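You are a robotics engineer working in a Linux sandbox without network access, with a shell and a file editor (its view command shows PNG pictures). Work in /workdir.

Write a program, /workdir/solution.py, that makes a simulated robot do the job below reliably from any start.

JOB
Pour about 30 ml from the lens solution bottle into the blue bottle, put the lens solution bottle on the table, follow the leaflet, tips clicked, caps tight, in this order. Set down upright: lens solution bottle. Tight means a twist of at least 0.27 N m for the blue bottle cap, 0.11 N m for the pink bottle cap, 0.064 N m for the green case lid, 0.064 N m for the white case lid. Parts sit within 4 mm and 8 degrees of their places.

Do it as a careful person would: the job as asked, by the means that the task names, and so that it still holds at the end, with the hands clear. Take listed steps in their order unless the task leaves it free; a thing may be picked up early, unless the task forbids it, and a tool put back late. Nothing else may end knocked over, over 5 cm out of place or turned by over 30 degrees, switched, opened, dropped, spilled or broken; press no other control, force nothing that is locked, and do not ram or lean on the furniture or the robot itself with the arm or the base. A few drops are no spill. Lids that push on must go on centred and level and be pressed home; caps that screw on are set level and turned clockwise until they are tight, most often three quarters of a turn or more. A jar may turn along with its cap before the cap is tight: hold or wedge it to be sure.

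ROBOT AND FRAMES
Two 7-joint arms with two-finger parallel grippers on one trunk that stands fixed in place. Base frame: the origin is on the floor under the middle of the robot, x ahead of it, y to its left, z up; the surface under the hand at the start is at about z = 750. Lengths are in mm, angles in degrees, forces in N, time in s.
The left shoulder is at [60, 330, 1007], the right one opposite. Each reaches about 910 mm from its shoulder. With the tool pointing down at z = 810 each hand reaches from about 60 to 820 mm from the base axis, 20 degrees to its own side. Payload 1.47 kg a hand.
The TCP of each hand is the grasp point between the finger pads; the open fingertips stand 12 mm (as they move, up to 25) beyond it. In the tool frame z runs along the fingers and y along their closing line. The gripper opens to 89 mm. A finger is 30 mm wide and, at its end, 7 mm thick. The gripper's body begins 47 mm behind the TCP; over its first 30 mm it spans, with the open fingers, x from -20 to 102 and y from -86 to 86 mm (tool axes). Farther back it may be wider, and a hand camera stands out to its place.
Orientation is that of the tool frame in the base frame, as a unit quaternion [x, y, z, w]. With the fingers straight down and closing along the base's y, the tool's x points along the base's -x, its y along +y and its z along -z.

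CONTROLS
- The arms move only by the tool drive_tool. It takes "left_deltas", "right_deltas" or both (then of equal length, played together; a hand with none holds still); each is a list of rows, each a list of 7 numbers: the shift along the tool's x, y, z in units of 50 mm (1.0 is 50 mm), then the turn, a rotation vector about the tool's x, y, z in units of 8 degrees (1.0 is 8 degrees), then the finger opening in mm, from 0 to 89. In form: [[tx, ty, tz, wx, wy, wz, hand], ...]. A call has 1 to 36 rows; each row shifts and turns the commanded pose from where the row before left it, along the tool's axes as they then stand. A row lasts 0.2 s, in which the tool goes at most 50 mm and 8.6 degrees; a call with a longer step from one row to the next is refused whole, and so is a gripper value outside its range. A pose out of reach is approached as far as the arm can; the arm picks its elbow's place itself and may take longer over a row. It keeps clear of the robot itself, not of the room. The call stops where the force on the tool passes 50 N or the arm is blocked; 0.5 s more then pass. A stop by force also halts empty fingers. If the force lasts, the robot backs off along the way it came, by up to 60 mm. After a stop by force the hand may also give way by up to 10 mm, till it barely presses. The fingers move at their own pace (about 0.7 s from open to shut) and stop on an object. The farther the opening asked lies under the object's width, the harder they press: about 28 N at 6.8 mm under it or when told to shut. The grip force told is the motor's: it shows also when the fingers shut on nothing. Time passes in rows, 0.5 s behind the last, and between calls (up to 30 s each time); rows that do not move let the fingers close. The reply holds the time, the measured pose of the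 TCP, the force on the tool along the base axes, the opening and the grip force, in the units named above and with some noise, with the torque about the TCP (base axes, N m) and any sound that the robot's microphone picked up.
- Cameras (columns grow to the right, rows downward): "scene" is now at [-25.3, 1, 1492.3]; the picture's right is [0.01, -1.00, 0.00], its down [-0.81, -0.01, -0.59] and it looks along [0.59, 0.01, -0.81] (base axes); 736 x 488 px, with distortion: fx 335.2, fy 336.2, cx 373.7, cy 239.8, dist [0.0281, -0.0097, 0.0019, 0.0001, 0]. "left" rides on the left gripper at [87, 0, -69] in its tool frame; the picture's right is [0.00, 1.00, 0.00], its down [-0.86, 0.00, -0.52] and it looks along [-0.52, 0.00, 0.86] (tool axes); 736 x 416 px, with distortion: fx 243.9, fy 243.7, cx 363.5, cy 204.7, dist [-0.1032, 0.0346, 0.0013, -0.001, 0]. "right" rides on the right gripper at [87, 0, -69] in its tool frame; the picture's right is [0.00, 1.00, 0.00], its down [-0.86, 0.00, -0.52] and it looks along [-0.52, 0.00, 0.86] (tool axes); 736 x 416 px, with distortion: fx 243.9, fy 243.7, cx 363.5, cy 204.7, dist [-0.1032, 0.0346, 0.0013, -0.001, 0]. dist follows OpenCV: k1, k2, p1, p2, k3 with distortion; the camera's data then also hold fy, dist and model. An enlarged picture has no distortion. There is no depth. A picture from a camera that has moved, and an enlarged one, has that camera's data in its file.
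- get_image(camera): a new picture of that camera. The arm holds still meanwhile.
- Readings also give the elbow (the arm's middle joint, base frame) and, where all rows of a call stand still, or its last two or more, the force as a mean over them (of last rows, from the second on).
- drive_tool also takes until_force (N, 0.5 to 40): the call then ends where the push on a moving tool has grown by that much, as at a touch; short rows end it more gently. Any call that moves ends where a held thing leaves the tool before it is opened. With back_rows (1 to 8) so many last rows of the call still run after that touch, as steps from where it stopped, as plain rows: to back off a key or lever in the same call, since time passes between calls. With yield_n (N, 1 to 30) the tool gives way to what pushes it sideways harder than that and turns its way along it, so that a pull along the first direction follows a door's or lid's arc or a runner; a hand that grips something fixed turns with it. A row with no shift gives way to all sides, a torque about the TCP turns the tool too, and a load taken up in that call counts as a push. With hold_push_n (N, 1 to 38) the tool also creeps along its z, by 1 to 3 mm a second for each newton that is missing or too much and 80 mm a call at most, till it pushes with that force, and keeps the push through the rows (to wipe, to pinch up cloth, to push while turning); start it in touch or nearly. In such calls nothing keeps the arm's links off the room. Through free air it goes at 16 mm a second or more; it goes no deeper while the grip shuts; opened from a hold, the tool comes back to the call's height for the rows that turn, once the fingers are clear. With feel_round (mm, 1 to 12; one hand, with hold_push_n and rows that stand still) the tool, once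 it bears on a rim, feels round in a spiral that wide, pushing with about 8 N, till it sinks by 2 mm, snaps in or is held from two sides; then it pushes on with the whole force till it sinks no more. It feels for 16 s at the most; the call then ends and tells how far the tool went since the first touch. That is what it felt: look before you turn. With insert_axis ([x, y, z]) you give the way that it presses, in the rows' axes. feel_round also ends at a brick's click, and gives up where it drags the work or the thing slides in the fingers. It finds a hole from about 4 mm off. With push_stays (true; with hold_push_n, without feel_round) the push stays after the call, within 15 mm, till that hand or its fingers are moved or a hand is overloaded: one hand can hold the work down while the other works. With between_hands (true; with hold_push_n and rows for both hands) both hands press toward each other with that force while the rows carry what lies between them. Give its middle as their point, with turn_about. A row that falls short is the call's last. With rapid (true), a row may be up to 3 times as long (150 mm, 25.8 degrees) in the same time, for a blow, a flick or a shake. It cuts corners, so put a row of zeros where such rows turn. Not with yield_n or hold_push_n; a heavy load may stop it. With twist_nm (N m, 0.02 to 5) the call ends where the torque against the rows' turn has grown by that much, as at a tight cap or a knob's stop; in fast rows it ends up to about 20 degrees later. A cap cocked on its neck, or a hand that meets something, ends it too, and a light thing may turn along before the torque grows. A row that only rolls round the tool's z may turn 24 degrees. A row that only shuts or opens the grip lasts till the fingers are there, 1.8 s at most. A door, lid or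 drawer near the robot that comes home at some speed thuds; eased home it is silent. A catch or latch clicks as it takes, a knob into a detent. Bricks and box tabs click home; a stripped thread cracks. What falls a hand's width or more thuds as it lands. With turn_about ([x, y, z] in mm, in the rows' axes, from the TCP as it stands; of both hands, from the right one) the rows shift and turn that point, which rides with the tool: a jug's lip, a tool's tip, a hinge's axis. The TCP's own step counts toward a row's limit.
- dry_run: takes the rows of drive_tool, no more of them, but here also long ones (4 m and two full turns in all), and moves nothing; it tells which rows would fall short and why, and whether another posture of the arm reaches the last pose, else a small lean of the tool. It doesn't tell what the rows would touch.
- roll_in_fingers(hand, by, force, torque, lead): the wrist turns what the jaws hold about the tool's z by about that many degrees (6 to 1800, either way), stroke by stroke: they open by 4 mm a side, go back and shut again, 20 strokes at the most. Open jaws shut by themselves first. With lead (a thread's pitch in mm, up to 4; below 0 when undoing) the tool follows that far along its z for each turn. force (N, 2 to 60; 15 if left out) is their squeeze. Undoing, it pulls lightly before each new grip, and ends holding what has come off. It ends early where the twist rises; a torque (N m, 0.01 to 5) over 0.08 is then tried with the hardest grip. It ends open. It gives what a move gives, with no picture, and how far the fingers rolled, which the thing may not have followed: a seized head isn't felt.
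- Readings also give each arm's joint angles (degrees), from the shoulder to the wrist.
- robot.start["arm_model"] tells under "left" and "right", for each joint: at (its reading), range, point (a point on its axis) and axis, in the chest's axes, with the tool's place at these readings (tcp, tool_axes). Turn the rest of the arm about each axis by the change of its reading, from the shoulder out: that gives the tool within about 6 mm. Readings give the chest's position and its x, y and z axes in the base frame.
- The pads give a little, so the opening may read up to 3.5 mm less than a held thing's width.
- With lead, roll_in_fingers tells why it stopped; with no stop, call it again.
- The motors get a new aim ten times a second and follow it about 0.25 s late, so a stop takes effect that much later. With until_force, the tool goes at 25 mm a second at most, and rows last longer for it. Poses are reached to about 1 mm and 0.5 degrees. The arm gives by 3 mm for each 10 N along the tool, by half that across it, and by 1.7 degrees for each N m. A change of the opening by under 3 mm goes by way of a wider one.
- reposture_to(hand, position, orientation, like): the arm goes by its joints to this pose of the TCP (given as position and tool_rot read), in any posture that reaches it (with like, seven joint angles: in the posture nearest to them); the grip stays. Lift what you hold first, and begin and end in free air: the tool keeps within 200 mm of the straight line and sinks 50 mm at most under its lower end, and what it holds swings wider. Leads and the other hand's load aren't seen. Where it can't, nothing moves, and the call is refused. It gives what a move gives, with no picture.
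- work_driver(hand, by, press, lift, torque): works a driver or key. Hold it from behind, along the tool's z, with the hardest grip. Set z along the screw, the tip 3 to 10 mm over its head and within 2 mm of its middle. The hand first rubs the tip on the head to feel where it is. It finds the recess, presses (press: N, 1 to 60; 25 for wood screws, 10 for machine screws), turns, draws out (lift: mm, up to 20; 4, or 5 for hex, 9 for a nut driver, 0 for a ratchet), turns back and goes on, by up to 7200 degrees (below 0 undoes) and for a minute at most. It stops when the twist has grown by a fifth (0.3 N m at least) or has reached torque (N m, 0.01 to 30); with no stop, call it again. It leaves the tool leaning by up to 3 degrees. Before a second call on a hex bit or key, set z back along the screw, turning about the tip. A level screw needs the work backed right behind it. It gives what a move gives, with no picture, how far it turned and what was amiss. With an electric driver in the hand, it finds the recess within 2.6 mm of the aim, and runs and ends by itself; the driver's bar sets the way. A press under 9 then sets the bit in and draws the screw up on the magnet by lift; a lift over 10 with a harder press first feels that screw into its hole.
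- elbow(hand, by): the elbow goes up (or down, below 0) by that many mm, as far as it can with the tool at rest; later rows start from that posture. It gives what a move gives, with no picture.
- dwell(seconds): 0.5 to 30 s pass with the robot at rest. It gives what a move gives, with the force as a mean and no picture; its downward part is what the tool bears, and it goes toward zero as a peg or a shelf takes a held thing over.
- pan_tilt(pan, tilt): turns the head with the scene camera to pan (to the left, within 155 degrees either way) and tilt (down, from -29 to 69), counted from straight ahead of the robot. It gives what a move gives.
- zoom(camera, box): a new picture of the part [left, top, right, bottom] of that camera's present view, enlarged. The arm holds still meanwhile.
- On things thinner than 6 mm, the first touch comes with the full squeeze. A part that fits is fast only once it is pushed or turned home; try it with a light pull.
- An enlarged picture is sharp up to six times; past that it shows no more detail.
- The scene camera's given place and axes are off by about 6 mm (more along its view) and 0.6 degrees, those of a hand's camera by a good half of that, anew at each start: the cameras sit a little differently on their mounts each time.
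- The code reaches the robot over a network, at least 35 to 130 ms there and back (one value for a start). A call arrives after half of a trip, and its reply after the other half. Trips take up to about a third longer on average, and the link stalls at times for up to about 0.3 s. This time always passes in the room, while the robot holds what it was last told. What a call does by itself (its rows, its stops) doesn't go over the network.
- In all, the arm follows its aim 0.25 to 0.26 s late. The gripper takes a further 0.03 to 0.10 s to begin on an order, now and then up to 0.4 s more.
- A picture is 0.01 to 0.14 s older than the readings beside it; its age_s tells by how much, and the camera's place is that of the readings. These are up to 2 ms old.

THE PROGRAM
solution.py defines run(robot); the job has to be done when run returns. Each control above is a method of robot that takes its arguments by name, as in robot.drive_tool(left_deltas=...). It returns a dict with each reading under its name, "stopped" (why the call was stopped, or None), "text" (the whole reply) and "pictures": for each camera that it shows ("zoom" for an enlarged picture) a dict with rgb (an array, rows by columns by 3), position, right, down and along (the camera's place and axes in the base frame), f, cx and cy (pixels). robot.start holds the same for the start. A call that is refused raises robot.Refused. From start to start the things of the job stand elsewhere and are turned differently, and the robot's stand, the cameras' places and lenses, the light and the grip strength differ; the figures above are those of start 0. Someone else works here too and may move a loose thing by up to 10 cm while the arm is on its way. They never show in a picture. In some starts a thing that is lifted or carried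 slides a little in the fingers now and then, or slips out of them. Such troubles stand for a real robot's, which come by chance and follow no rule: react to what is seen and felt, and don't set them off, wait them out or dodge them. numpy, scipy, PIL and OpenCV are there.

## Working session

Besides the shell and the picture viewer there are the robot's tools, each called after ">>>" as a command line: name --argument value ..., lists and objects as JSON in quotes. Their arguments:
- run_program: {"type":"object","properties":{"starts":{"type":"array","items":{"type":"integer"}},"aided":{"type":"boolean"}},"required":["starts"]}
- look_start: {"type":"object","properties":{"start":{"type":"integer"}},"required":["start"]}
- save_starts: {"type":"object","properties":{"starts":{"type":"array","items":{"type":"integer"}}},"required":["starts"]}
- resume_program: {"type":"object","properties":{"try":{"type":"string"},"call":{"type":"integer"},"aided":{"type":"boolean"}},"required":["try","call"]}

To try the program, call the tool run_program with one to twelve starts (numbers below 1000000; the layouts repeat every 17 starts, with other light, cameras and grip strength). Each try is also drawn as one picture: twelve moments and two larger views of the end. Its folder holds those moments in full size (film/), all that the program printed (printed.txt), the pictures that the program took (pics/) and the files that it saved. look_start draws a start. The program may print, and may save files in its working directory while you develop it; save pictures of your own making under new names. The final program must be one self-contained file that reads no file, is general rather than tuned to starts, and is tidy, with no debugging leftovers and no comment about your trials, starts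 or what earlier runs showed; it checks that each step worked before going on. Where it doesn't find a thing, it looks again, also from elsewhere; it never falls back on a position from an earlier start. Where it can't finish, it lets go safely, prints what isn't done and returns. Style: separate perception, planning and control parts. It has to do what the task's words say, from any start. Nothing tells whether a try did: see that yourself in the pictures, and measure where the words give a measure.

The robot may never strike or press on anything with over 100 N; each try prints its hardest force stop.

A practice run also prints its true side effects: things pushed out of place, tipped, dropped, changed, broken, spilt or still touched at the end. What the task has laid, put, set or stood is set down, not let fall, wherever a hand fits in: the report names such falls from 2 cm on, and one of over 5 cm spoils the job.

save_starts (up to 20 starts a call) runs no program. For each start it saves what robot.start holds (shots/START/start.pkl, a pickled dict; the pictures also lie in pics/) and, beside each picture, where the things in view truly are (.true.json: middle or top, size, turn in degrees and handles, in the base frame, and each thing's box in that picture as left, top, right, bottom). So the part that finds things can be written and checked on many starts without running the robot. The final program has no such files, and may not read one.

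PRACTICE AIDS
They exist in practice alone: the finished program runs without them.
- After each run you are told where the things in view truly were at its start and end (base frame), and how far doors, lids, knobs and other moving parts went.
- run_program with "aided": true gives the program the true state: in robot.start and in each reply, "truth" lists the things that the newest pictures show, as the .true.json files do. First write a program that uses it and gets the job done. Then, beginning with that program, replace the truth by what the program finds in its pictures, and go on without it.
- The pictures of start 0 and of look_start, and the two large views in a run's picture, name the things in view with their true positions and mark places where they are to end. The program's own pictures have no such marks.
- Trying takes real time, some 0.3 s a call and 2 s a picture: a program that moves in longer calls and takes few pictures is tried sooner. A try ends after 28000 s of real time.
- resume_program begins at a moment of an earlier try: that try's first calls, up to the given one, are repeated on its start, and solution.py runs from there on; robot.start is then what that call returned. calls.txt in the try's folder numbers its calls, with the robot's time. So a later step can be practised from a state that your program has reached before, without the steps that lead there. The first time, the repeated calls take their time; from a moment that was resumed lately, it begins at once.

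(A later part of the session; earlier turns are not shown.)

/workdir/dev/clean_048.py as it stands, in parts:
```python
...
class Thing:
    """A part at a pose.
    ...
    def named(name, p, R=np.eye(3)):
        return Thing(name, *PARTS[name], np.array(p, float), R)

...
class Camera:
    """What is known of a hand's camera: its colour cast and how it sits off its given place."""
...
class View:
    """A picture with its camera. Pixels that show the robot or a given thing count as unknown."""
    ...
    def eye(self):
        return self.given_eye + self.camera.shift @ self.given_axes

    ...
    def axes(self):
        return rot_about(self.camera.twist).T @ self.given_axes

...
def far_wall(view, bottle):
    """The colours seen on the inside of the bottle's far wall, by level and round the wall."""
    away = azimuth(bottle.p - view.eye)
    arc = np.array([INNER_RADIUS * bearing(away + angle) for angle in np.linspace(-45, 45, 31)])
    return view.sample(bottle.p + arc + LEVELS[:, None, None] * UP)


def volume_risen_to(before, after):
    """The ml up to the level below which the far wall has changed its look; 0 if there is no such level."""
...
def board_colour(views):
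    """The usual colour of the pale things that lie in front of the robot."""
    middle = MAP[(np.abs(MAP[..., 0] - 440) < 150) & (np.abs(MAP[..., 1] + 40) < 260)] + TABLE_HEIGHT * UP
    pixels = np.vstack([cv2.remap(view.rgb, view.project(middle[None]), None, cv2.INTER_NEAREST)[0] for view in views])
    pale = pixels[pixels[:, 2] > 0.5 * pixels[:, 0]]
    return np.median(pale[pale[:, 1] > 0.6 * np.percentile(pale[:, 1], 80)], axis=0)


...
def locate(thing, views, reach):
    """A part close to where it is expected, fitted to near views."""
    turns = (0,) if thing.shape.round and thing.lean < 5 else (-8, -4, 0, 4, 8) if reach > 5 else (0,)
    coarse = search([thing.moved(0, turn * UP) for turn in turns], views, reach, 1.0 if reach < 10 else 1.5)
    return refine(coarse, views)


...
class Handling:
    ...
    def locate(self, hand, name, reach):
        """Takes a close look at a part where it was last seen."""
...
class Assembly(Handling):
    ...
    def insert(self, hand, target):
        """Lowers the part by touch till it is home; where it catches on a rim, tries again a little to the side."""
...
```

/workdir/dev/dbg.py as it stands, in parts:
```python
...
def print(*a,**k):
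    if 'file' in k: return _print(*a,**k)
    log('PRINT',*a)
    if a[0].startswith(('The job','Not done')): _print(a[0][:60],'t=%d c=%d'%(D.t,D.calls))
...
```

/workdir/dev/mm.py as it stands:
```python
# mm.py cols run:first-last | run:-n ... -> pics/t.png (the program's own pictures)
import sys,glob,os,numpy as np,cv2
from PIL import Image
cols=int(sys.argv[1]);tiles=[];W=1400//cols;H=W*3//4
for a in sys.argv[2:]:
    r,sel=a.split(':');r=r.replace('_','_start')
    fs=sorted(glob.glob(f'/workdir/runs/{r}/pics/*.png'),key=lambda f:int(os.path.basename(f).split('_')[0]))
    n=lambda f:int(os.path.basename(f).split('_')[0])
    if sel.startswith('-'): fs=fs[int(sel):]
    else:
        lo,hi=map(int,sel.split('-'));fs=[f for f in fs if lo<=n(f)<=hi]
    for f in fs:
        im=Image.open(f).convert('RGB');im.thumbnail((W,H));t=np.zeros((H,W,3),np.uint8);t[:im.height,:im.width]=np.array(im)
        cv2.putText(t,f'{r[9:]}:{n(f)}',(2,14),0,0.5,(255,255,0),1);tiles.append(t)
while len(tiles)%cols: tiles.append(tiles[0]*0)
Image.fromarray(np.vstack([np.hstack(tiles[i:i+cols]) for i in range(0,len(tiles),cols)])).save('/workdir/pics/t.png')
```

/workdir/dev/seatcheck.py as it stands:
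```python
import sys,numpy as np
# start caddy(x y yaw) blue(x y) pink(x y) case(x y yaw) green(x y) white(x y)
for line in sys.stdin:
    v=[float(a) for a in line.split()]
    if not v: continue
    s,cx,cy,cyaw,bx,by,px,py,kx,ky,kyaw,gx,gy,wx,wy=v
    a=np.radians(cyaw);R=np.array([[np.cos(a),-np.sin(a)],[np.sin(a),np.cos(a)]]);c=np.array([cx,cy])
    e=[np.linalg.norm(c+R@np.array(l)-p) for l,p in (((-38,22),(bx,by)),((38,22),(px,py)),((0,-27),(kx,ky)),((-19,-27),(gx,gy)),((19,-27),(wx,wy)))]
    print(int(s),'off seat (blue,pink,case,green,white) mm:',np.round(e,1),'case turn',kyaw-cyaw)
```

View /workdir/pics/t.png

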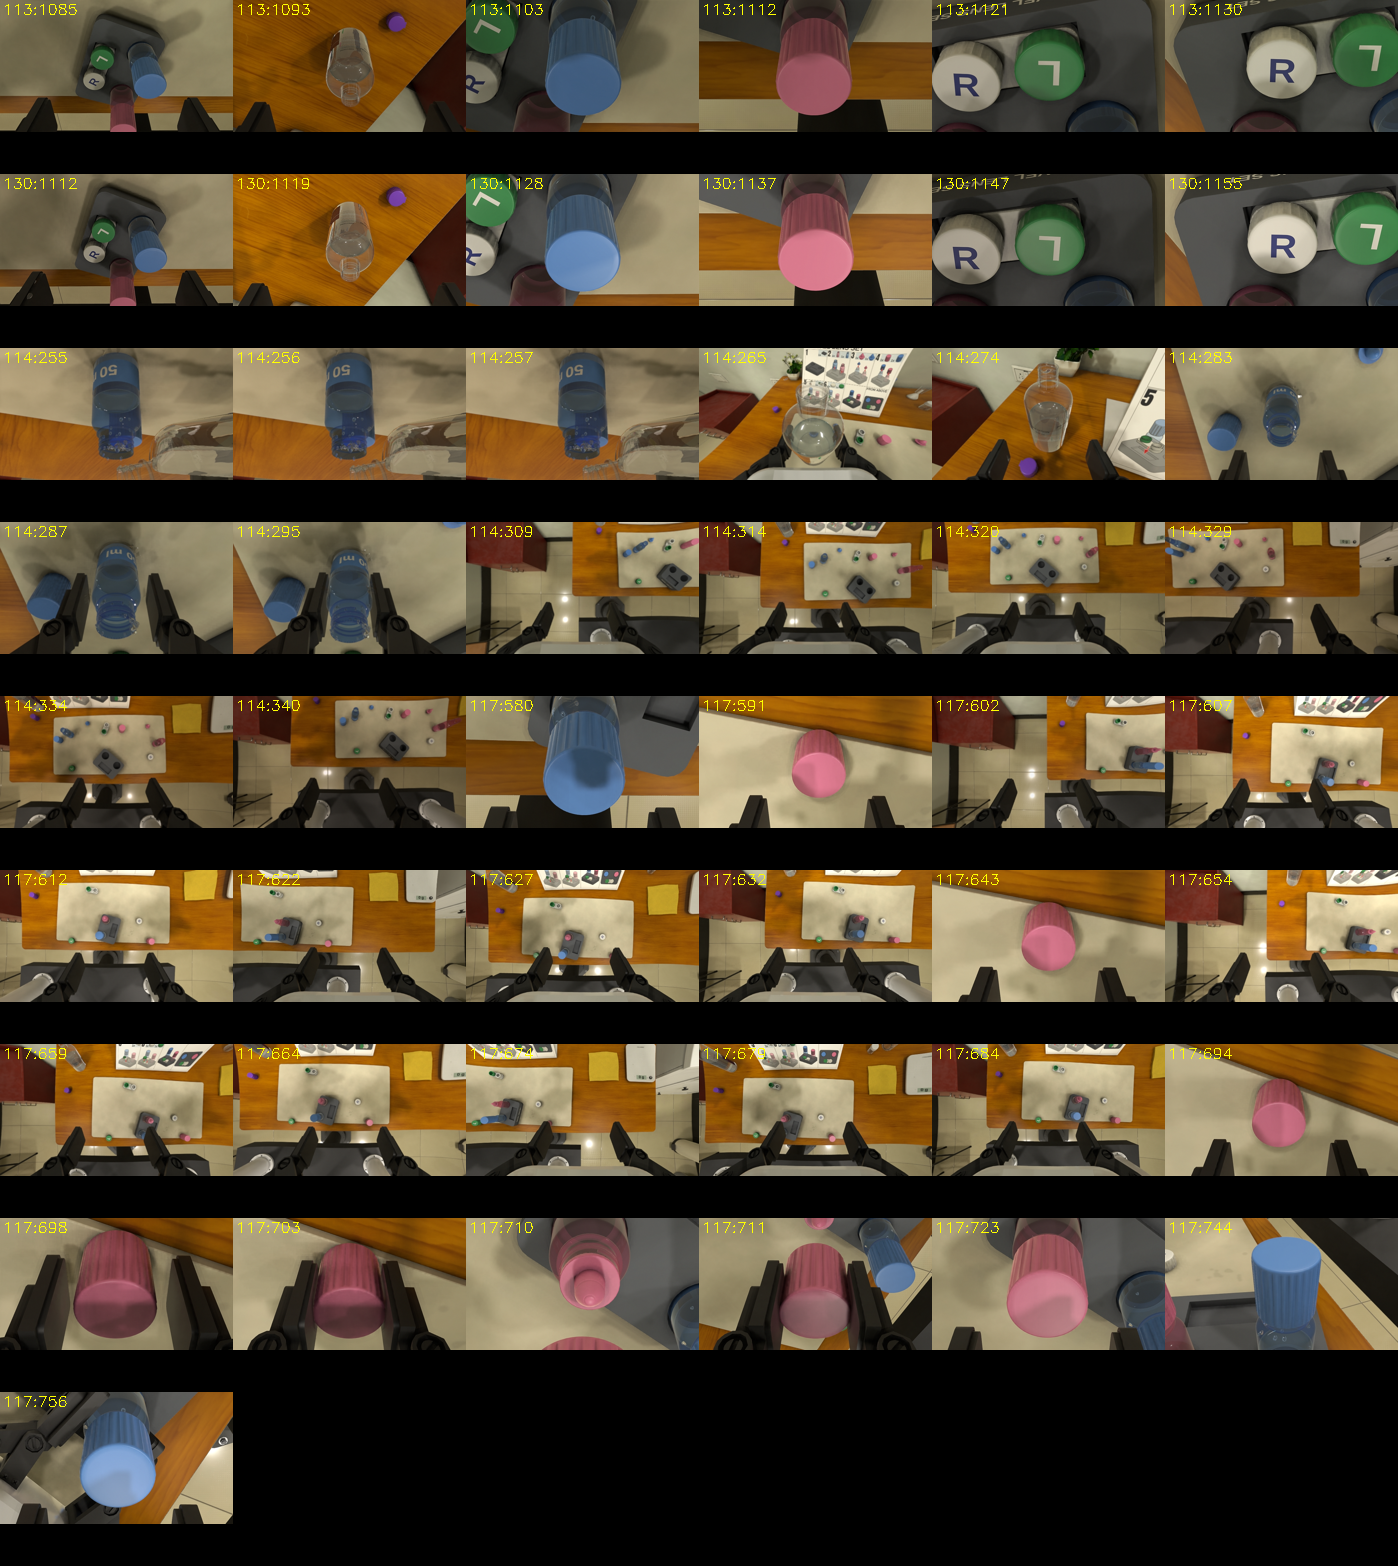

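```bash
cd /workdir
md5sum solution.py
```

```text
1cddc29acfa74cdeab57492fae3df7d3  solution.py
```

>>> run_program --starts '[2001,31417,50260,77777,120045,234567,345678,456789,567890,678901,789012,890123]' --aided false

```text
start 2001: the program ran to its end; ended at 1737 s after 1278 calls; force stops 0; side effects: none; picture: runs/050_start2001/film.png
truly, at the start (base frame, mm): lens solution bottle middle [534.0, 370.0, 828.0], turned 123.0 degrees; blue bottle middle [593.0, 123.0, 796.0], turned -20.0 degrees; table top [765.0, 30.0, 750.0], turned -90.0 degrees; travel caddy middle [426.0, -85.0, 772.0], turned -130.0 degrees; pink bottle middle [537.0, -342.0, 796.0], turned 14.0 degrees; twin case middle [615.0, -66.0, 767.0], turned -21.0 degrees; blue dropper tip middle [648.0, 34.0, 770.0], turned -58.0 degrees; blue bottle cap middle [557.0, 191.0, 775.0], turned -73.0 degrees; pink dropper tip middle [633.0, -299.0, 770.0], turned 110.0 degrees; pink bottle cap middle [611.0, -155.0, 775.0], turned 147.0 degrees; green case lid middle [401.0, 117.0, 764.0], turned -20.0 degrees; white case lid middle [464.0, -310.0, 764.0], turned 43.0 degrees; cream work board middle [534.0, -85.0, 754.0], turned -89.0 degrees
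truly, at the end (base frame, mm): lens solution bottle middle [767.0, 337.0, 828.0], turned 72.0 degrees; blue bottle middle [468.0, -69.0, 800.0], turned -29.0 degrees; travel caddy middle [426.0, -84.0, 772.0], turned -131.0 degrees; pink bottle middle [418.0, -128.0, 800.0], turned 64.0 degrees; twin case middle [406.0, -66.0, 788.0], turned -133.0 degrees; blue bottle cap middle [468.0, -69.0, 842.0], turned -165.0 degrees; pink bottle cap middle [418.0, -128.0, 842.0], turned 56.0 degrees; green case lid middle [419.0, -52.0, 794.0], turned 97.0 degrees; white case lid middle [393.0, -80.0, 794.0], turned -160.0 degrees
truly, parts that move: lens solution bottle flip lid turns from 0 (shut) to 150 (open) degrees: -0 at the start, -0 to -0 on the way, -0 at the end
The blue bottle holds 29 ml by its level and 28 ml by weight.
The blue tip has clicked.
The pink tip has clicked.
The blue cap is tight at 0.43 N m, after 454 degrees.
The pink cap is tight at 0.63 N m, after 453 degrees.
The green lid is tight at 0.30 N m, after 293 degrees.
Could not seat the white lid at attempt 1: the white lid is not where it was
The white lid is tight at 0.23 N m, after 282 degrees.
The job is done.

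start 31417: the program ran to its end; ended at 1758 s after 1253 calls; force stops 0; side effects: none; picture: runs/050_start31417/film.png
truly, at the start (base frame, mm): lens solution bottle middle [431.0, 258.0, 828.0], turned -125.0 degrees; blue bottle middle [397.0, -56.0, 796.0], turned 9.0 degrees; table top [665.0, -70.0, 750.0], turned -90.0 degrees; travel caddy middle [382.0, -191.0, 772.0], turned 47.0 degrees; pink bottle middle [318.0, 31.0, 796.0], turned -110.0 degrees; twin case middle [557.0, -108.0, 767.0], turned -14.0 degrees; blue dropper tip middle [285.0, 139.0, 770.0], turned -135.0 degrees; blue bottle cap middle [480.0, 2.0, 775.0], turned 116.0 degrees; pink dropper tip middle [443.0, -312.0, 770.0], turned 122.0 degrees; pink bottle cap middle [264.0, -352.0, 775.0], turned 121.0 degrees; green case lid middle [556.0, -19.0, 764.0], turned -82.0 degrees; white case lid middle [527.0, -242.0, 764.0], turned -49.0 degrees; cream work board middle [416.0, -172.0, 754.0], turned -93.0 degrees; lens solution bottle flip lid middle [598.0, 284.0, 771.0], turned to -0.0 degrees (shut 0.0, open 150.0); lens solution bottle cap middle [598.0, 284.0, 759.0], turned -79.0 degrees
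truly, at the end (base frame, mm): lens solution bottle middle [671.0, 223.0, 828.0], turned 175.0 degrees; blue bottle middle [341.0, -199.0, 800.0], turned -132.0 degrees; table top [665.0, -70.0, 750.0], turned -90.0 degrees; travel caddy middle [383.0, -189.0, 772.0], turned 44.0 degrees; pink bottle middle [395.0, -146.0, 800.0], turned -67.0 degrees; twin case middle [403.0, -208.0, 788.0], turned 44.0 degrees; blue bottle cap middle [341.0, -199.0, 842.0], turned 29.0 degrees; pink dropper tip middle [395.0, -146.0, 843.0], turned 114.0 degrees; pink bottle cap middle [395.0, -146.0, 842.0], turned 104.0 degrees; green case lid middle [389.0, -222.0, 794.0], turned 36.0 degrees; white case lid middle [417.0, -195.0, 794.0], turned 100.0 degrees
truly, parts that move: lens solution bottle flip lid turns from 0 (shut) to 150 (open) degrees: -0 at the start, -0 to -0 on the way, -0 at the end
The blue bottle holds 27 ml by its level and 29 ml by weight.
The blue tip has clicked.
The pink tip has clicked.
Could not seat the pink cap at attempt 1: there is no room for the left hand
The blue cap is tight at 0.44 N m, after 446 degrees.
The pink cap is tight at 0.26 N m, after 454 degrees.
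The green lid is tight at 0.18 N m, after 272 degrees.
The white lid is tight at 0.36 N m, after 279 degrees.
The job is done.

start 50260: the program ran to its end; ended at 1700 s after 1144 calls; force stops 0; side effects: none; picture: runs/050_start50260/film.png
truly, at the start (base frame, mm): lens solution bottle middle [384.0, 340.0, 828.0], turned -104.0 degrees; blue bottle middle [279.0, 136.0, 796.0], turned -88.0 degrees; table top [665.0, 30.0, 750.0], turned -90.0 degrees; travel caddy middle [337.0, -72.0, 772.0], turned 16.0 degrees; pink bottle middle [286.0, 61.0, 796.0], turned 71.0 degrees; twin case middle [529.0, 210.0, 767.0], turned 132.0 degrees; blue dropper tip middle [556.0, 92.0, 770.0], turned 151.0 degrees; blue bottle cap middle [283.0, 233.0, 775.0], turned -34.0 degrees; pink dropper tip middle [477.0, -236.0, 770.0], turned 120.0 degrees; pink bottle cap middle [267.0, -216.0, 775.0], turned -114.0 degrees; green case lid middle [499.0, 78.0, 764.0], turned 173.0 degrees; white case lid middle [339.0, -362.0, 764.0], turned 11.0 degrees; lens solution bottle flip lid middle [584.0, 355.0, 771.0], turned to -0.0 degrees (shut 0.0, open 150.0); cream work board middle [429.0, -62.0, 754.0], turned -92.0 degrees; lens solution bottle cap middle [584.0, 355.0, 759.0], turned -95.0 degrees
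truly, at the end (base frame, mm): lens solution bottle middle [670.0, 333.0, 828.0], turned -171.0 degrees; blue bottle middle [298.0, -59.0, 800.0], turned -107.0 degrees; table top [665.0, 30.0, 750.0], turned -90.0 degrees; travel caddy middle [340.0, -72.0, 772.0], turned 12.0 degrees; pink bottle middle [372.0, -41.0, 800.0], turned 87.0 degrees; twin case middle [345.0, -98.0, 788.0], turned 10.0 degrees; blue bottle cap middle [298.0, -59.0, 842.0], turned -120.0 degrees; pink bottle cap middle [372.0, -41.0, 842.0], turned 149.0 degrees; green case lid middle [327.0, -101.0, 794.0], turned -111.0 degrees; white case lid middle [364.0, -95.0, 794.0], turned -54.0 degrees
truly, parts that move: lens solution bottle flip lid turns from 0 (shut) to 150 (open) degrees: -0 at the start, -0 to -0 on the way, -0 at the end
The blue bottle holds 29 ml by its level and 30 ml by weight.
The blue tip has clicked.
The pink tip has clicked.
The blue cap is tight at 0.46 N m, after 446 degrees.
The pink cap is tight at 0.68 N m, after 453 degrees.
Could not seat the case at attempt 1: the case slipped out of the fingers
The green lid is tight at 0.29 N m, after 276 degrees.
The white lid is tight at 0.30 N m, after 279 degrees.
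The job is done.

start 77777: the program ran to its end; ended at 1753 s after 1190 calls; force stops 0; side effects: none; picture: runs/050_start77777/film.png
truly, at the start (base frame, mm): lens solution bottle middle [447.0, 423.0, 828.0], turned 104.0 degrees; blue bottle middle [367.0, 107.0, 796.0], turned -66.0 degrees; table top [665.0, 80.0, 750.0], turned -90.0 degrees; travel caddy middle [383.0, -11.0, 772.0], turned 97.0 degrees; pink bottle middle [443.0, -317.0, 796.0], turned -21.0 degrees; twin case middle [526.0, -16.0, 767.0], turned -19.0 degrees; blue dropper tip middle [522.0, -73.0, 770.0], turned -28.0 degrees; blue bottle cap middle [520.0, 150.0, 775.0], turned -36.0 degrees; pink dropper tip middle [296.0, -254.0, 770.0], turned 76.0 degrees; pink bottle cap middle [368.0, -167.0, 775.0], turned 93.0 degrees; green case lid middle [342.0, 243.0, 764.0], turned 123.0 degrees; white case lid middle [545.0, 46.0, 764.0], turned 35.0 degrees; cream work board middle [411.0, -23.0, 754.0], turned -92.0 degrees
truly, at the end (base frame, mm): lens solution bottle middle [653.0, 385.0, 828.0], turned 55.0 degrees; blue bottle middle [364.0, -53.0, 800.0], turned -20.0 degrees; table top [665.0, 80.0, 750.0], turned -90.0 degrees; travel caddy middle [383.0, -12.0, 772.0], turned 95.0 degrees; pink bottle middle [358.0, 24.0, 800.0], turned -65.0 degrees; twin case middle [410.0, -11.0, 788.0], turned 93.0 degrees; blue dropper tip middle [364.0, -53.0, 843.0], turned -32.0 degrees; blue bottle cap middle [364.0, -53.0, 842.0], turned -122.0 degrees; pink bottle cap middle [358.0, 24.0, 842.0], turned -1.0 degrees; green case lid middle [411.0, -30.0, 794.0], turned 137.0 degrees; white case lid middle [409.0, 8.0, 794.0], turned 51.0 degrees
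truly, parts that move: lens solution bottle flip lid turns from 0 (shut) to 150 (open) degrees: -0 at the start, -0 to -0 on the way, -0 at the end
Could not pour 30 ml into the blue bottle at attempt 1: there is no room for the left hand
Could not pour 30 ml into the blue bottle at attempt 2: the lens bottle slipped out of the fingers
The blue bottle holds 29 ml by its level and 28 ml by weight.
The blue tip has clicked.
The pink tip has clicked.
The blue cap is tight at 0.47 N m, after 448 degrees.
The pink cap is tight at 0.18 N m, after 451 degrees.
The green lid is tight at 0.23 N m, after 278 degrees.
The white lid is tight at 0.24 N m, after 281 degrees.
The job is done.

start 120045: the program ran to its end; ended at 1869 s after 1376 calls; force stops 0; side effects: none; picture: runs/050_start120045/film.png
truly, at the start (base frame, mm): lens solution bottle middle [384.0, 340.0, 828.0], turned -104.0 degrees; blue bottle middle [279.0, 136.0, 796.0], turned -88.0 degrees; table top [665.0, 30.0, 750.0], turned -90.0 degrees; travel caddy middle [337.0, -72.0, 772.0], turned 15.0 degrees; pink bottle middle [286.0, 61.0, 796.0], turned 71.0 degrees; twin case middle [529.0, 210.0, 767.0], turned 132.0 degrees; blue dropper tip middle [556.0, 91.0, 770.0], turned 151.0 degrees; blue bottle cap middle [283.0, 233.0, 775.0], turned -34.0 degrees; pink dropper tip middle [477.0, -236.0, 770.0], turned 120.0 degrees; pink bottle cap middle [267.0, -216.0, 775.0], turned -114.0 degrees; green case lid middle [499.0, 78.0, 764.0], turned 173.0 degrees; white case lid middle [339.0, -362.0, 764.0], turned 11.0 degrees; cream work board middle [429.0, -62.0, 754.0], turned -92.0 degrees; lens solution bottle flip lid middle [584.0, 355.0, 771.0], turned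 to -0.0 degrees (shut 0.0, open 150.0)
truly, at the end (base frame, mm): lens solution bottle middle [671.0, 337.0, 828.0], turned -165.0 degrees; blue bottle middle [294.0, -60.0, 800.0], turned -98.0 degrees; table top [665.0, 30.0, 750.0], turned -90.0 degrees; travel caddy middle [337.0, -70.0, 772.0], turned 17.0 degrees; pink bottle middle [366.0, -38.0, 800.0], turned 73.0 degrees; twin case middle [345.0, -96.0, 788.0], turned 15.0 degrees; blue dropper tip middle [294.0, -60.0, 843.0], turned 136.0 degrees; blue bottle cap middle [294.0, -60.0, 842.0], turned -118.0 degrees; pink dropper tip middle [366.0, -38.0, 843.0], turned 101.0 degrees; pink bottle cap middle [366.0, -38.0, 842.0], turned 132.0 degrees; green case lid middle [327.0, -101.0, 794.0], turned -109.0 degrees; white case lid middle [363.0, -91.0, 794.0], turned 140.0 degrees
truly, parts that move: lens solution bottle flip lid turns from 0 (shut) to 150 (open) degrees: -0 at the start, -0 to -0 on the way, -0 at the end
The blue bottle holds 28 ml by its level and 28 ml by weight.
Could not seat the blue bottle at attempt 1: the blue bottle does not go in
Could not seat the blue tip at attempt 1: the blue tip is not where it was
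The blue tip has clicked.
The pink tip has clicked.
The blue cap is tight at 0.46 N m, after 447 degrees.
The pink cap is tight at 0.61 N m, after 480 degrees.
The green lid is tight at 0.20 N m, after 284 degrees.
The white lid is tight at 0.37 N m, after 275 degrees.
The job is done.

start 234567: the program ran to its end; ended at 1718 s after 1306 calls; force stops 0; side effects: none; picture: runs/050_start234567/film.png
truly, at the start (base frame, mm): lens solution bottle middle [431.0, 258.0, 828.0], turned -125.0 degrees; blue bottle middle [397.0, -56.0, 796.0], turned 9.0 degrees; table top [665.0, -70.0, 750.0], turned -90.0 degrees; travel caddy middle [382.0, -191.0, 772.0], turned 47.0 degrees; pink bottle middle [318.0, 31.0, 796.0], turned -110.0 degrees; twin case middle [557.0, -108.0, 767.0], turned -14.0 degrees; blue dropper tip middle [285.0, 139.0, 770.0], turned -135.0 degrees; blue bottle cap middle [480.0, 2.0, 775.0], turned 116.0 degrees; pink dropper tip middle [443.0, -312.0, 770.0], turned 122.0 degrees; pink bottle cap middle [264.0, -352.0, 775.0], turned 121.0 degrees; green case lid middle [556.0, -19.0, 764.0], turned -82.0 degrees; white case lid middle [527.0, -242.0, 764.0], turned -49.0 degrees; cream work board middle [416.0, -172.0, 754.0], turned -93.0 degrees
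truly, at the end (base frame, mm): lens solution bottle middle [673.0, 227.0, 828.0], turned 168.0 degrees; blue bottle middle [342.0, -200.0, 800.0], turned -158.0 degrees; table top [665.0, -70.0, 750.0], turned -90.0 degrees; travel caddy middle [385.0, -189.0, 772.0], turned 44.0 degrees; pink bottle middle [396.0, -147.0, 800.0], turned -63.0 degrees; twin case middle [404.0, -208.0, 788.0], turned 43.0 degrees; blue bottle cap middle [342.0, -200.0, 842.0], turned 1.0 degrees; pink bottle cap middle [396.0, -147.0, 842.0], turned 77.0 degrees; green case lid middle [390.0, -221.0, 794.0], turned 35.0 degrees; white case lid middle [418.0, -195.0, 794.0], turned 100.0 degrees
truly, parts that move: lens solution bottle flip lid turns from 0 (shut) to 150 (open) degrees: -0 at the start, -0 to -0 on the way, -0 at the end
The blue bottle holds 30 ml by its level and 30 ml by weight.
The blue tip has clicked.
The pink tip has clicked.
The blue cap is tight at 0.56 N m, after 479 degrees.
The pink cap is tight at 0.31 N m, after 455 degrees.
The green lid is tight at 0.20 N m, after 276 degrees.
The white lid is tight at 0.27 N m, after 280 degrees.
The job is done.

start 345678: the program ran to its end; ended at 1650 s after 1166 calls; force stops 0; side effects: none; picture: runs/050_start345678/film.png
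truly, at the start (base frame, mm): lens solution bottle middle [443.0, 334.0, 828.0], turned -104.0 degrees; blue bottle middle [518.0, 91.0, 796.0], turned 172.0 degrees; table top [665.0, -20.0, 750.0], turned -90.0 degrees; travel caddy middle [528.0, -57.0, 772.0], turned 166.0 degrees; pink bottle middle [376.0, -293.0, 796.0], turned -144.0 degrees; twin case middle [556.0, -181.0, 767.0], turned -163.0 degrees; blue dropper tip middle [268.0, 41.0, 770.0], turned -136.0 degrees; blue bottle cap middle [377.0, 160.0, 775.0], turned -54.0 degrees; pink dropper tip middle [509.0, -278.0, 770.0], turned -179.0 degrees; pink bottle cap middle [450.0, -203.0, 775.0], turned 153.0 degrees; green case lid middle [278.0, -46.0, 764.0], turned 96.0 degrees; white case lid middle [418.0, -409.0, 764.0], turned 57.0 degrees; cream work board middle [416.0, -144.0, 754.0], turned -90.0 degrees
truly, at the end (base frame, mm): lens solution bottle middle [671.0, 304.0, 828.0], turned -164.0 degrees; blue bottle middle [559.0, -89.0, 800.0], turned 150.0 degrees; table top [665.0, -20.0, 750.0], turned -90.0 degrees; travel caddy middle [528.0, -57.0, 772.0], turned 163.0 degrees; pink bottle middle [485.0, -67.0, 800.0], turned -76.0 degrees; twin case middle [536.0, -31.0, 788.0], turned 162.0 degrees; blue bottle cap middle [559.0, -88.0, 842.0], turned -139.0 degrees; pink dropper tip middle [485.0, -67.0, 843.0], turned 179.0 degrees; pink bottle cap middle [485.0, -67.0, 842.0], turned 61.0 degrees; green case lid middle [554.0, -37.0, 794.0], turned 151.0 degrees; white case lid middle [518.0, -25.0, 794.0], turned 145.0 degrees
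truly, parts that move: lens solution bottle flip lid turns from 0 (shut) to 150 (open) degrees: -0 at the start, -0 to -0 on the way, -0 at the end
The blue bottle holds 30 ml by its level and 36 ml by weight.
The blue tip has clicked.
The pink tip has clicked.
The blue cap is tight at 0.45 N m, after 446 degrees.
The pink cap is tight at 0.38 N m, after 452 degrees.
The green lid is tight at 0.26 N m, after 292 degrees.
The white lid is tight at 0.31 N m, after 287 degrees.
The job is done.

start 456789: the program ran to its end; ended at 1757 s after 1313 calls; force stops 0; side effects: none; picture: runs/050_start456789/film.png
truly, at the start (base frame, mm): lens solution bottle middle [449.0, 402.0, 828.0], turned -180.0 degrees; blue bottle middle [318.0, 138.0, 796.0], turned -150.0 degrees; table top [665.0, 80.0, 750.0], turned -90.0 degrees; travel caddy middle [283.0, -45.0, 772.0], turned -88.0 degrees; pink bottle middle [459.0, 85.0, 796.0], turned 36.0 degrees; twin case middle [548.0, -172.0, 767.0], turned -2.0 degrees; blue dropper tip middle [496.0, 216.0, 770.0], turned -146.0 degrees; blue bottle cap middle [529.0, -61.0, 775.0], turned -11.0 degrees; pink dropper tip middle [354.0, -332.0, 770.0], turned 100.0 degrees; pink bottle cap middle [536.0, 53.0, 775.0], turned 132.0 degrees; green case lid middle [444.0, 167.0, 764.0], turned 70.0 degrees; white case lid middle [377.0, 128.0, 764.0], turned 27.0 degrees
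truly, at the end (base frame, mm): lens solution bottle middle [671.0, 352.0, 828.0], turned 120.0 degrees; blue bottle middle [307.0, -10.0, 800.0], turned -101.0 degrees; table top [665.0, 80.0, 750.0], turned -90.0 degrees; travel caddy middle [285.0, -48.0, 772.0], turned -91.0 degrees; pink bottle middle [306.0, -86.0, 800.0], turned -8.0 degrees; twin case middle [258.0, -48.0, 788.0], turned -93.0 degrees; blue bottle cap middle [307.0, -10.0, 842.0], turned -95.0 degrees; pink bottle cap middle [306.0, -86.0, 842.0], turned 45.0 degrees; green case lid middle [259.0, -29.0, 794.0], turned -126.0 degrees; white case lid middle [257.0, -67.0, 794.0], turned 45.0 degrees
truly, parts that move: lens solution bottle flip lid turns from 0 (shut) to 150 (open) degrees: -0 at the start, -0 to -0 on the way, -0 at the end
The blue bottle holds 30 ml by its level and 29 ml by weight.
The blue tip has clicked.
The pink tip has clicked.
The blue cap is tight at 0.46 N m, after 445 degrees.
The pink cap is tight at 0.21 N m, after 444 degrees.
The green lid is tight at 0.18 N m, after 287 degrees.
The white lid is tight at 0.26 N m, after 284 degrees.
The job is done.

start 567890: the program ran to its end; ended at 1679 s after 1183 calls; force stops 0; side effects: none; picture: runs/050_start567890/film.png
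truly, at the start (base frame, mm): lens solution bottle middle [488.0, 308.0, 828.0], turned 126.0 degrees; blue bottle middle [366.0, -18.0, 796.0], turned -46.0 degrees; table top [715.0, -20.0, 750.0], turned -90.0 degrees; travel caddy middle [459.0, -80.0, 772.0], turned 85.0 degrees; pink bottle middle [618.0, -169.0, 796.0], turned -74.0 degrees; twin case middle [571.0, 181.0, 767.0], turned 160.0 degrees; blue dropper tip middle [463.0, 62.0, 770.0], turned 66.0 degrees; blue bottle cap middle [535.0, 89.0, 775.0], turned -92.0 degrees; pink dropper tip middle [352.0, -371.0, 770.0], turned -31.0 degrees; pink bottle cap middle [562.0, -224.0, 775.0], turned 99.0 degrees; green case lid middle [474.0, 165.0, 764.0], turned 175.0 degrees; white case lid middle [431.0, -270.0, 764.0], turned 90.0 degrees; cream work board middle [476.0, -89.0, 754.0], turned -93.0 degrees
truly, at the end (base frame, mm): lens solution bottle middle [719.0, 321.0, 828.0], turned 75.0 degrees; blue bottle middle [435.0, -114.0, 800.0], turned -6.0 degrees; table top [715.0, -20.0, 750.0], turned -90.0 degrees; travel caddy middle [461.0, -79.0, 772.0], turned 83.0 degrees; pink bottle middle [445.0, -40.0, 800.0], turned -125.0 degrees; twin case middle [488.0, -83.0, 788.0], turned 82.0 degrees; blue bottle cap middle [435.0, -114.0, 842.0], turned -175.0 degrees; pink dropper tip middle [445.0, -40.0, 843.0], turned 8.0 degrees; pink bottle cap middle [445.0, -40.0, 842.0], turned 8.0 degrees; green case lid middle [485.0, -102.0, 794.0], turned -37.0 degrees; white case lid middle [490.0, -65.0, 794.0], turned 105.0 degrees
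truly, parts that move: lens solution bottle flip lid turns from 0 (shut) to 150 (open) degrees: -0 at the start, -0 to -0 on the way, -0 at the end
The blue bottle holds 31 ml by its level and 32 ml by weight.
The blue tip has clicked.
The pink tip has clicked.
The blue cap is tight at 0.43 N m, after 443 degrees.
The pink cap is tight at 0.46 N m, after 452 degrees.
The green lid is tight at 0.23 N m, after 275 degrees.
The white lid is tight at 0.16 N m, after 279 degrees.
The job is done.

start 678901: the program ran to its end; ended at 2206 s after 1537 calls; force stops 0; side effects: none; picture: runs/050_start678901/film.png
truly, at the start (base frame, mm): lens solution bottle middle [385.0, 372.0, 828.0], turned -132.0 degrees; blue bottle middle [511.0, 87.0, 796.0], turned 46.0 degrees; table top [665.0, 80.0, 750.0], turned -90.0 degrees; travel caddy middle [317.0, -65.0, 772.0], turned -118.0 degrees; pink bottle middle [496.0, -308.0, 796.0], turned -132.0 degrees; twin case middle [479.0, 17.0, 767.0], turned 34.0 degrees; blue dropper tip middle [285.0, 215.0, 770.0], turned 165.0 degrees; blue bottle cap middle [515.0, 146.0, 775.0], turned 18.0 degrees; pink dropper tip middle [505.0, -194.0, 770.0], turned 8.0 degrees; pink bottle cap middle [332.0, -276.0, 775.0], turned 1.0 degrees; green case lid middle [332.0, 249.0, 764.0], turned -67.0 degrees; white case lid middle [424.0, -104.0, 764.0], turned -80.0 degrees; cream work board middle [415.0, -55.0, 754.0], turned -89.0 degrees; lens solution bottle flip lid middle [523.0, 446.0, 771.0], turned to -0.0 degrees (shut 0.0, open 150.0); lens solution bottle cap middle [523.0, 445.0, 759.0], turned -72.0 degrees; leaflet middle [715.0, -70.0, 883.0], turned -94.0 degrees
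truly, at the end (base frame, mm): lens solution bottle middle [639.0, 351.0, 828.0], turned 168.0 degrees; blue bottle middle [351.0, -42.0, 800.0], turned 118.0 degrees; table top [665.0, 80.0, 750.0], turned -90.0 degrees; travel caddy middle [313.0, -65.0, 772.0], turned -119.0 degrees; pink bottle middle [314.0, -108.0, 800.0], turned 133.0 degrees; twin case middle [291.0, -51.0, 788.0], turned -120.0 degrees; blue dropper tip middle [351.0, -42.0, 843.0], turned 158.0 degrees; blue bottle cap middle [351.0, -42.0, 842.0], turned -75.0 degrees; pink dropper tip middle [314.0, -108.0, 843.0], turned 4.0 degrees; pink bottle cap middle [314.0, -108.0, 842.0], turned -62.0 degrees; green case lid middle [300.0, -35.0, 794.0], turned -89.0 degrees; white case lid middle [281.0, -68.0, 794.0], turned 90.0 degrees
truly, parts that move: lens solution bottle flip lid turns from 0 (shut) to 150 (open) degrees: -0 at the start, -0 to -0 on the way, -0 at the end
The blue bottle holds 46 ml by its level and 51 ml by weight.
Could not seat the blue bottle at attempt 1: the blue bottle does not go in
Could not seat the blue bottle at attempt 2: the blue bottle does not go in
Could not seat the pink bottle at attempt 1: the pink bottle does not go in
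The blue tip has clicked.
The pink tip has clicked.
Could not seat the blue cap at attempt 1: the blue cap is not where it was
The blue cap is tight at 0.43 N m, after 449 degrees.
The pink cap is tight at 0.29 N m, after 452 degrees.
The green lid is tight at 0.30 N m, after 286 degrees.
The white lid is tight at 0.15 N m, after 272 degrees.
The job is done.

start 789012: the program ran to its end; ended at 1694 s after 1207 calls; force stops 0; side effects: none; picture: runs/050_start789012/film.png
truly, at the start (base frame, mm): lens solution bottle middle [384.0, 340.0, 828.0], turned -104.0 degrees; blue bottle middle [279.0, 136.0, 796.0], turned -88.0 degrees; table top [665.0, 30.0, 750.0], turned -90.0 degrees; travel caddy middle [337.0, -72.0, 772.0], turned 15.0 degrees; pink bottle middle [286.0, 61.0, 796.0], turned 71.0 degrees; twin case middle [529.0, 210.0, 767.0], turned 132.0 degrees; blue dropper tip middle [556.0, 91.0, 770.0], turned 151.0 degrees; blue bottle cap middle [283.0, 233.0, 775.0], turned -34.0 degrees; pink dropper tip middle [477.0, -236.0, 770.0], turned 120.0 degrees; pink bottle cap middle [267.0, -216.0, 775.0], turned -114.0 degrees; green case lid middle [499.0, 78.0, 764.0], turned 173.0 degrees; white case lid middle [339.0, -362.0, 764.0], turned 11.0 degrees
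truly, at the end (base frame, mm): lens solution bottle middle [686.0, 336.0, 828.0], turned -174.0 degrees; blue bottle middle [296.0, -62.0, 800.0], turned -118.0 degrees; table top [665.0, 30.0, 750.0], turned -90.0 degrees; travel caddy middle [338.0, -73.0, 772.0], turned 14.0 degrees; pink bottle middle [369.0, -43.0, 800.0], turned 89.0 degrees; twin case middle [345.0, -99.0, 788.0], turned 12.0 degrees; blue bottle cap middle [296.0, -62.0, 842.0], turned -118.0 degrees; pink dropper tip middle [369.0, -43.0, 843.0], turned 118.0 degrees; pink bottle cap middle [369.0, -43.0, 842.0], turned -165.0 degrees; green case lid middle [326.0, -103.0, 794.0], turned -110.0 degrees; white case lid middle [364.0, -95.0, 794.0], turned 138.0 degrees
truly, parts that move: lens solution bottle flip lid turns from 0 (shut) to 150 (open) degrees: -0 at the start, -0 to -0 on the way, -0 at the end
The blue bottle holds 32 ml by its level and 28 ml by weight.
The blue tip has clicked.
The pink tip has clicked.
Could not seat the pink cap at attempt 1: the left arm was held up: left hand out of reach, approached as far as the arm can: row 24 (row 24: the arm would meet the other arm; short by 9.0 mm and 0.0 degrees)
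The blue cap is tight at 0.47 N m, after 446 degrees.
The pink cap is tight at 0.41 N m, after 452 degrees.
The green lid is tight at 0.21 N m, after 271 degrees.
The white lid is tight at 0.26 N m, after 285 degrees.
The job is done.

start 890123: the program ran to its end; ended at 1515 s after 1070 calls; force stops 0; side effects: none; picture: runs/050_start890123/film.png
truly, at the start (base frame, mm): lens solution bottle middle [408.0, 343.0, 828.0], turned 0.0 degrees; blue bottle middle [417.0, -125.0, 796.0], turned 6.0 degrees; table top [665.0, 30.0, 750.0], turned -90.0 degrees; travel caddy middle [549.0, -150.0, 772.0], turned 91.0 degrees; pink bottle middle [300.0, -69.0, 796.0], turned -24.0 degrees; twin case middle [524.0, 197.0, 767.0], turned -84.0 degrees; blue dropper tip middle [423.0, 246.0, 770.0], turned 93.0 degrees; blue bottle cap middle [461.0, 191.0, 775.0], turned -9.0 degrees; pink dropper tip middle [443.0, 0.0, 770.0], turned 146.0 degrees; pink bottle cap middle [373.0, -250.0, 775.0], turned -6.0 degrees; green case lid middle [577.0, -29.0, 764.0], turned -121.0 degrees; white case lid middle [499.0, 71.0, 764.0], turned -110.0 degrees; cream work board middle [433.0, -68.0, 754.0], turned -91.0 degrees
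truly, at the end (base frame, mm): lens solution bottle middle [686.0, 338.0, 828.0], turned -70.0 degrees; blue bottle middle [528.0, -189.0, 800.0], turned 82.0 degrees; table top [665.0, 30.0, 750.0], turned -90.0 degrees; travel caddy middle [550.0, -151.0, 772.0], turned 91.0 degrees; pink bottle middle [527.0, -113.0, 800.0], turned -67.0 degrees; twin case middle [577.0, -150.0, 788.0], turned 89.0 degrees; blue dropper tip middle [528.0, -189.0, 843.0], turned 98.0 degrees; blue bottle cap middle [528.0, -189.0, 842.0], turned -17.0 degrees; pink dropper tip middle [527.0, -113.0, 843.0], turned 143.0 degrees; pink bottle cap middle [527.0, -113.0, 842.0], turned -99.0 degrees; green case lid middle [576.0, -169.0, 794.0], turned 7.0 degrees; white case lid middle [577.0, -131.0, 794.0], turned -92.0 degrees
truly, parts that move: lens solution bottle flip lid turns from 0 (shut) to 150 (open) degrees: -0 at the start, -0 to -0 on the way, -0 at the end
The blue bottle holds 28 ml by its level and 21 ml by weight.
The blue tip has clicked.
The pink tip has clicked.
The blue cap is tight at 0.44 N m, after 452 degrees.
The pink cap is tight at 0.67 N m, after 454 degrees.
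The green lid is tight at 0.14 N m, after 277 degrees.
The white lid is tight at 0.17 N m, after 282 degrees.
The job is done.
```

```bash
cd /workdir
ls runs/050_start678901/pics | grep png | sort -n | tr '\n' ' ' | sed 's/.png//g;s/_zoom/z/g' | cut -c1-900; echo; python3 dev/mm.py 8 050_678901:150-290
```

```text
000_left 000_right 000_scene 008_left 015_left 021_left 031_right 037_right 043_right 055z 062z 068z 075z 081z 091z 098z 104z 111z 116z 132z 158z 160_left 162z 164_left 167z 169_left 181_left 183z 186z 188z 190z 192z 194z 196z 198z 200z 202z 204z 206z 208z 210z 212z 214z 217z 219z 221z 223z 225z 227z 229z 231z 233z 235z 237z 239z 241z 243z 245z 247z 249z 252z 254z 256z 258z 260z 262z 264z 266z 277z 278z 279z 287_left 296z 306z 310z 314z 321z 322z 332z 341z 348z 359z 371z 381z 388z 392_left 397_right 402z 410z 421z 425z 429z 435z 436z 448z 455z 463z 472z 478z 484z 494z 498_left 504_right 510_right 514z 523z 532z 536z 540z 546z 547z 558z 568z 577z 582z 590z 596z 597z 607z 617z 626z 635z 644z 650z 657z 664_left 669_left 674_right 675z 683z 694z 698z 703z 709z 710z 723z 734z 738z 745z 751z 752z 764z 775z 779z 783z 789z 790z 802z 812z 817z 826_left 831_left 836_left 844_right 849_right 855_ri
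```

View /workdir/pics/t.png

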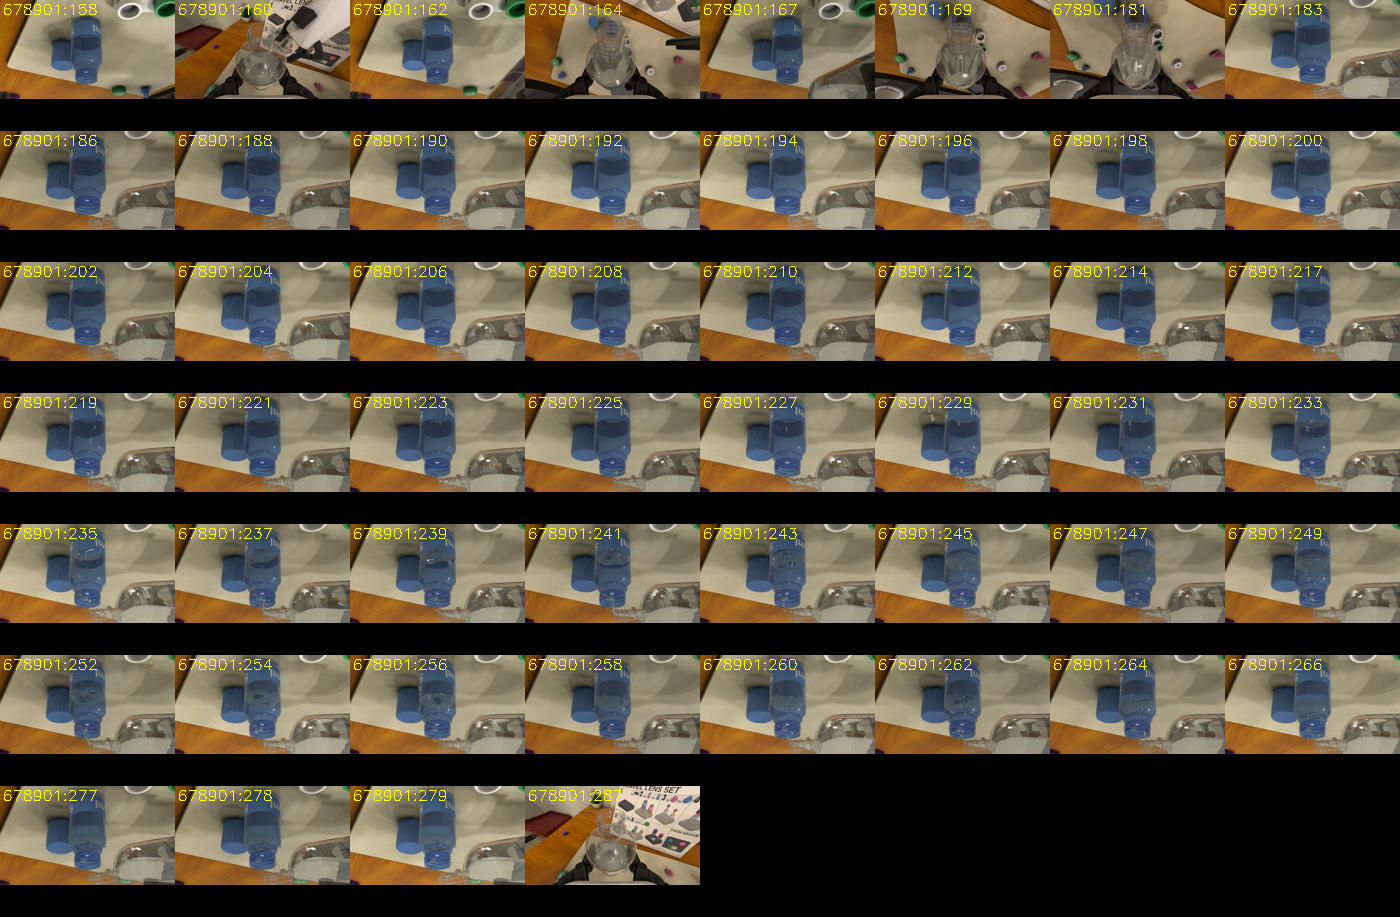

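```bash
cd /workdir; cat > dev/pours.py <<'E'
# collects every pour's far-wall series -> dev/pours.pk
import sys,glob,json,os,pickle
sys.path.insert(0,'/workdir')
import numpy as np
from PIL import Image
from multiprocessing import Pool
import importlib.util
spec=importlib.util.spec_from_file_location('S','/workdir/dev/clean_048.py');S=importlib.util.module_from_spec(spec);sys.modules['S']=S;spec.loader.exec_module(S)
def load(f):
    d=json.load(open(f)); d['rgb']=np.array(Image.open(f[:-5]+'.png').convert('RGB')); return d
num=lambda f:int(os.path.basename(f).split('_')[0])
def one(d):
    fs=sorted([f for f in glob.glob(d+'/pics/*.json') if 'true' not in f],key=num)
    z=[(f,json.load(open(f))) for f in fs if 'zoom' in f]
    groups=[];
    for f,j in z:
        if groups and np.linalg.norm(np.array(j['position'])-groups[-1][-1][1]['position'])<1 and np.linalg.norm(np.array(j['along'])-groups[-1][-1][1]['along'])<0.003: groups[-1].append((f,j))
        else: groups.append([(f,j)])
    g=max(groups,key=len,default=[])
    if len(g)<12: return None
    side='right'
    sv=[S.View(load(f),S.Camera()) for f in fs if side in f and num(f)>0][:3]
    cam=S.Camera();cam.board_colour=S.board_colour(sv)
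    views=[S.View(load(f),cam) for f,_ in g]
    v=views[0];ray=v.axes[2]+v.axes[0]*(v.rgb.shape[1]/2-v.centre[0])/v.focal[0]+v.axes[1]*(v.rgb.shape[0]/2-v.centre[1])/v.focal[1]
    p=v.eye+ray*(803-v.eye[2])/ray[2]
    b=S.locate(S.Thing.named('blue bottle',[p[0],p[1],758]),[v],20)
    return dict(run=d.split('/')[-1],files=[f for f,_ in g],colour=cam.board_colour,p=b.p,match=b.match,walls=np.array([S.far_wall(v,b) for v in views]))
if __name__=='__main__':
    ds=sorted(glob.glob('/workdir/runs/04[25789]_*')+glob.glob('/workdir/runs/05*'))
    R=[r for r in Pool(6).map(one,ds) if r];pickle.dump(R,open('/workdir/dev/pours.pk','wb'));print(len(ds),len(R),[round(r['match'],2) for r in R])
E
nproc; time python3 dev/pours.py; python3 - <<'E'
import sys,pickle;sys.path.insert(0,'/workdir');import numpy as np,solution as S,os
R=pickle.load(open('/workdir/dev/pours.pk','rb'))
for r in R:
    if '678901' in r['run'] or r['run']=='048_start108':
        print(r['run'],[(int(os.path.basename(f).split('_')[0]),round(S.volume_risen_to(r['walls'][0],w))) for f,w in zip(r['files'],r['walls'])])
E
```

```text
2
72 72 [np.float64(0.87), np.float64(0.5), np.float64(0.43), np.float64(0.76), np.float64(0.71), np.float64(0.63), np.float64(0.76), np.float64(0.52), np.float64(0.39), np.float64(0.83), np.float64(0.71), np.float64(0.9), np.float64(0.83), np.float64(0.76), np.float64(0.69), np.float64(0.74), np.float64(0.73), np.float64(0.29), np.float64(0.58), np.float64(0.88), np.float64(0.53), np.float64(0.49), np.float64(0.61), np.float64(0.7), np.float64(0.27), np.float64(0.61), np.float64(0.68), np.float64(0.46), np.float64(0.67), np.float64(0.7), np.float64(0.91), np.float64(0.81), np.float64(0.91), np.float64(0.64), np.float64(0.68), np.float64(0.84), np.float64(0.83), np.float64(0.65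), np.float64(0.89), np.float64(0.76), np.float64(0.68), np.float64(0.84), np.float64(0.88), np.float64(0.76), np.float64(0.84), np.float64(0.64), np.float64(0.85), np.float64(0.73), np.float64(0.85), np.float64(0.67), np.float64(0.56), np.float64(0.52), np.float64(0.43), np.float64(0.74), np.float64(0.49), np.float64(0.44), np.float64(0.69), np.float64(0.9), np.float64(0.88), np.float64(0.86), np.float64(0.75), np.float64(0.64), np.float64(0.88), np.float64(0.84), np.float64(0.86), np.float64(0.8), np.float64(0.52), np.float64(0.76), np.float64(0.5), np.float64(0.76), np.float64(0.66), np.float64(0.55)]
048_start108 [(154, 0), (158, 0), (163, 7), (180, 6), (182, 6), (184, 7), (186, 7), (188, 7), (190, 7), (192, 7), (194, 6), (196, 6), (198, 7), (200, 6), (202, 7), (204, 7), (206, 7), (208, 7), (210, 7), (212, 7), (214, 6), (217, 6), (219, 7), (221, 0), (223, 7), (225, 0), (227, 9), (229, 13), (231, 17), (233, 21), (235, 23), (237, 25), (248, 29), (249, 30), (250, 29)]
050_start678901 [(158, 0), (162, 0), (167, 0), (183, 0), (186, 0), (188, 0), (190, 0), (192, 0), (194, 0), (196, 0), (198, 0), (200, 0), (202, 0), (204, 0), (206, 0), (208, 0), (210, 0), (212, 0), (214, 0), (217, 0), (219, 0), (221, 0), (223, 0), (225, 0), (227, 0), (229, 6), (231, 6), (233, 12), (235, 14), (237, 15), (239, 17), (241, 19), (243, 22), (245, 23), (247, 23), (249, 23), (252, 22), (254, 0), (256, 0), (258, 0), (260, 0), (262, 38), (264, 23), (266, 23), (277, 23), (278, 23), (279, 23)]
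real	0m27.752s
user	0m48.576s
sys	0m5.294s
```

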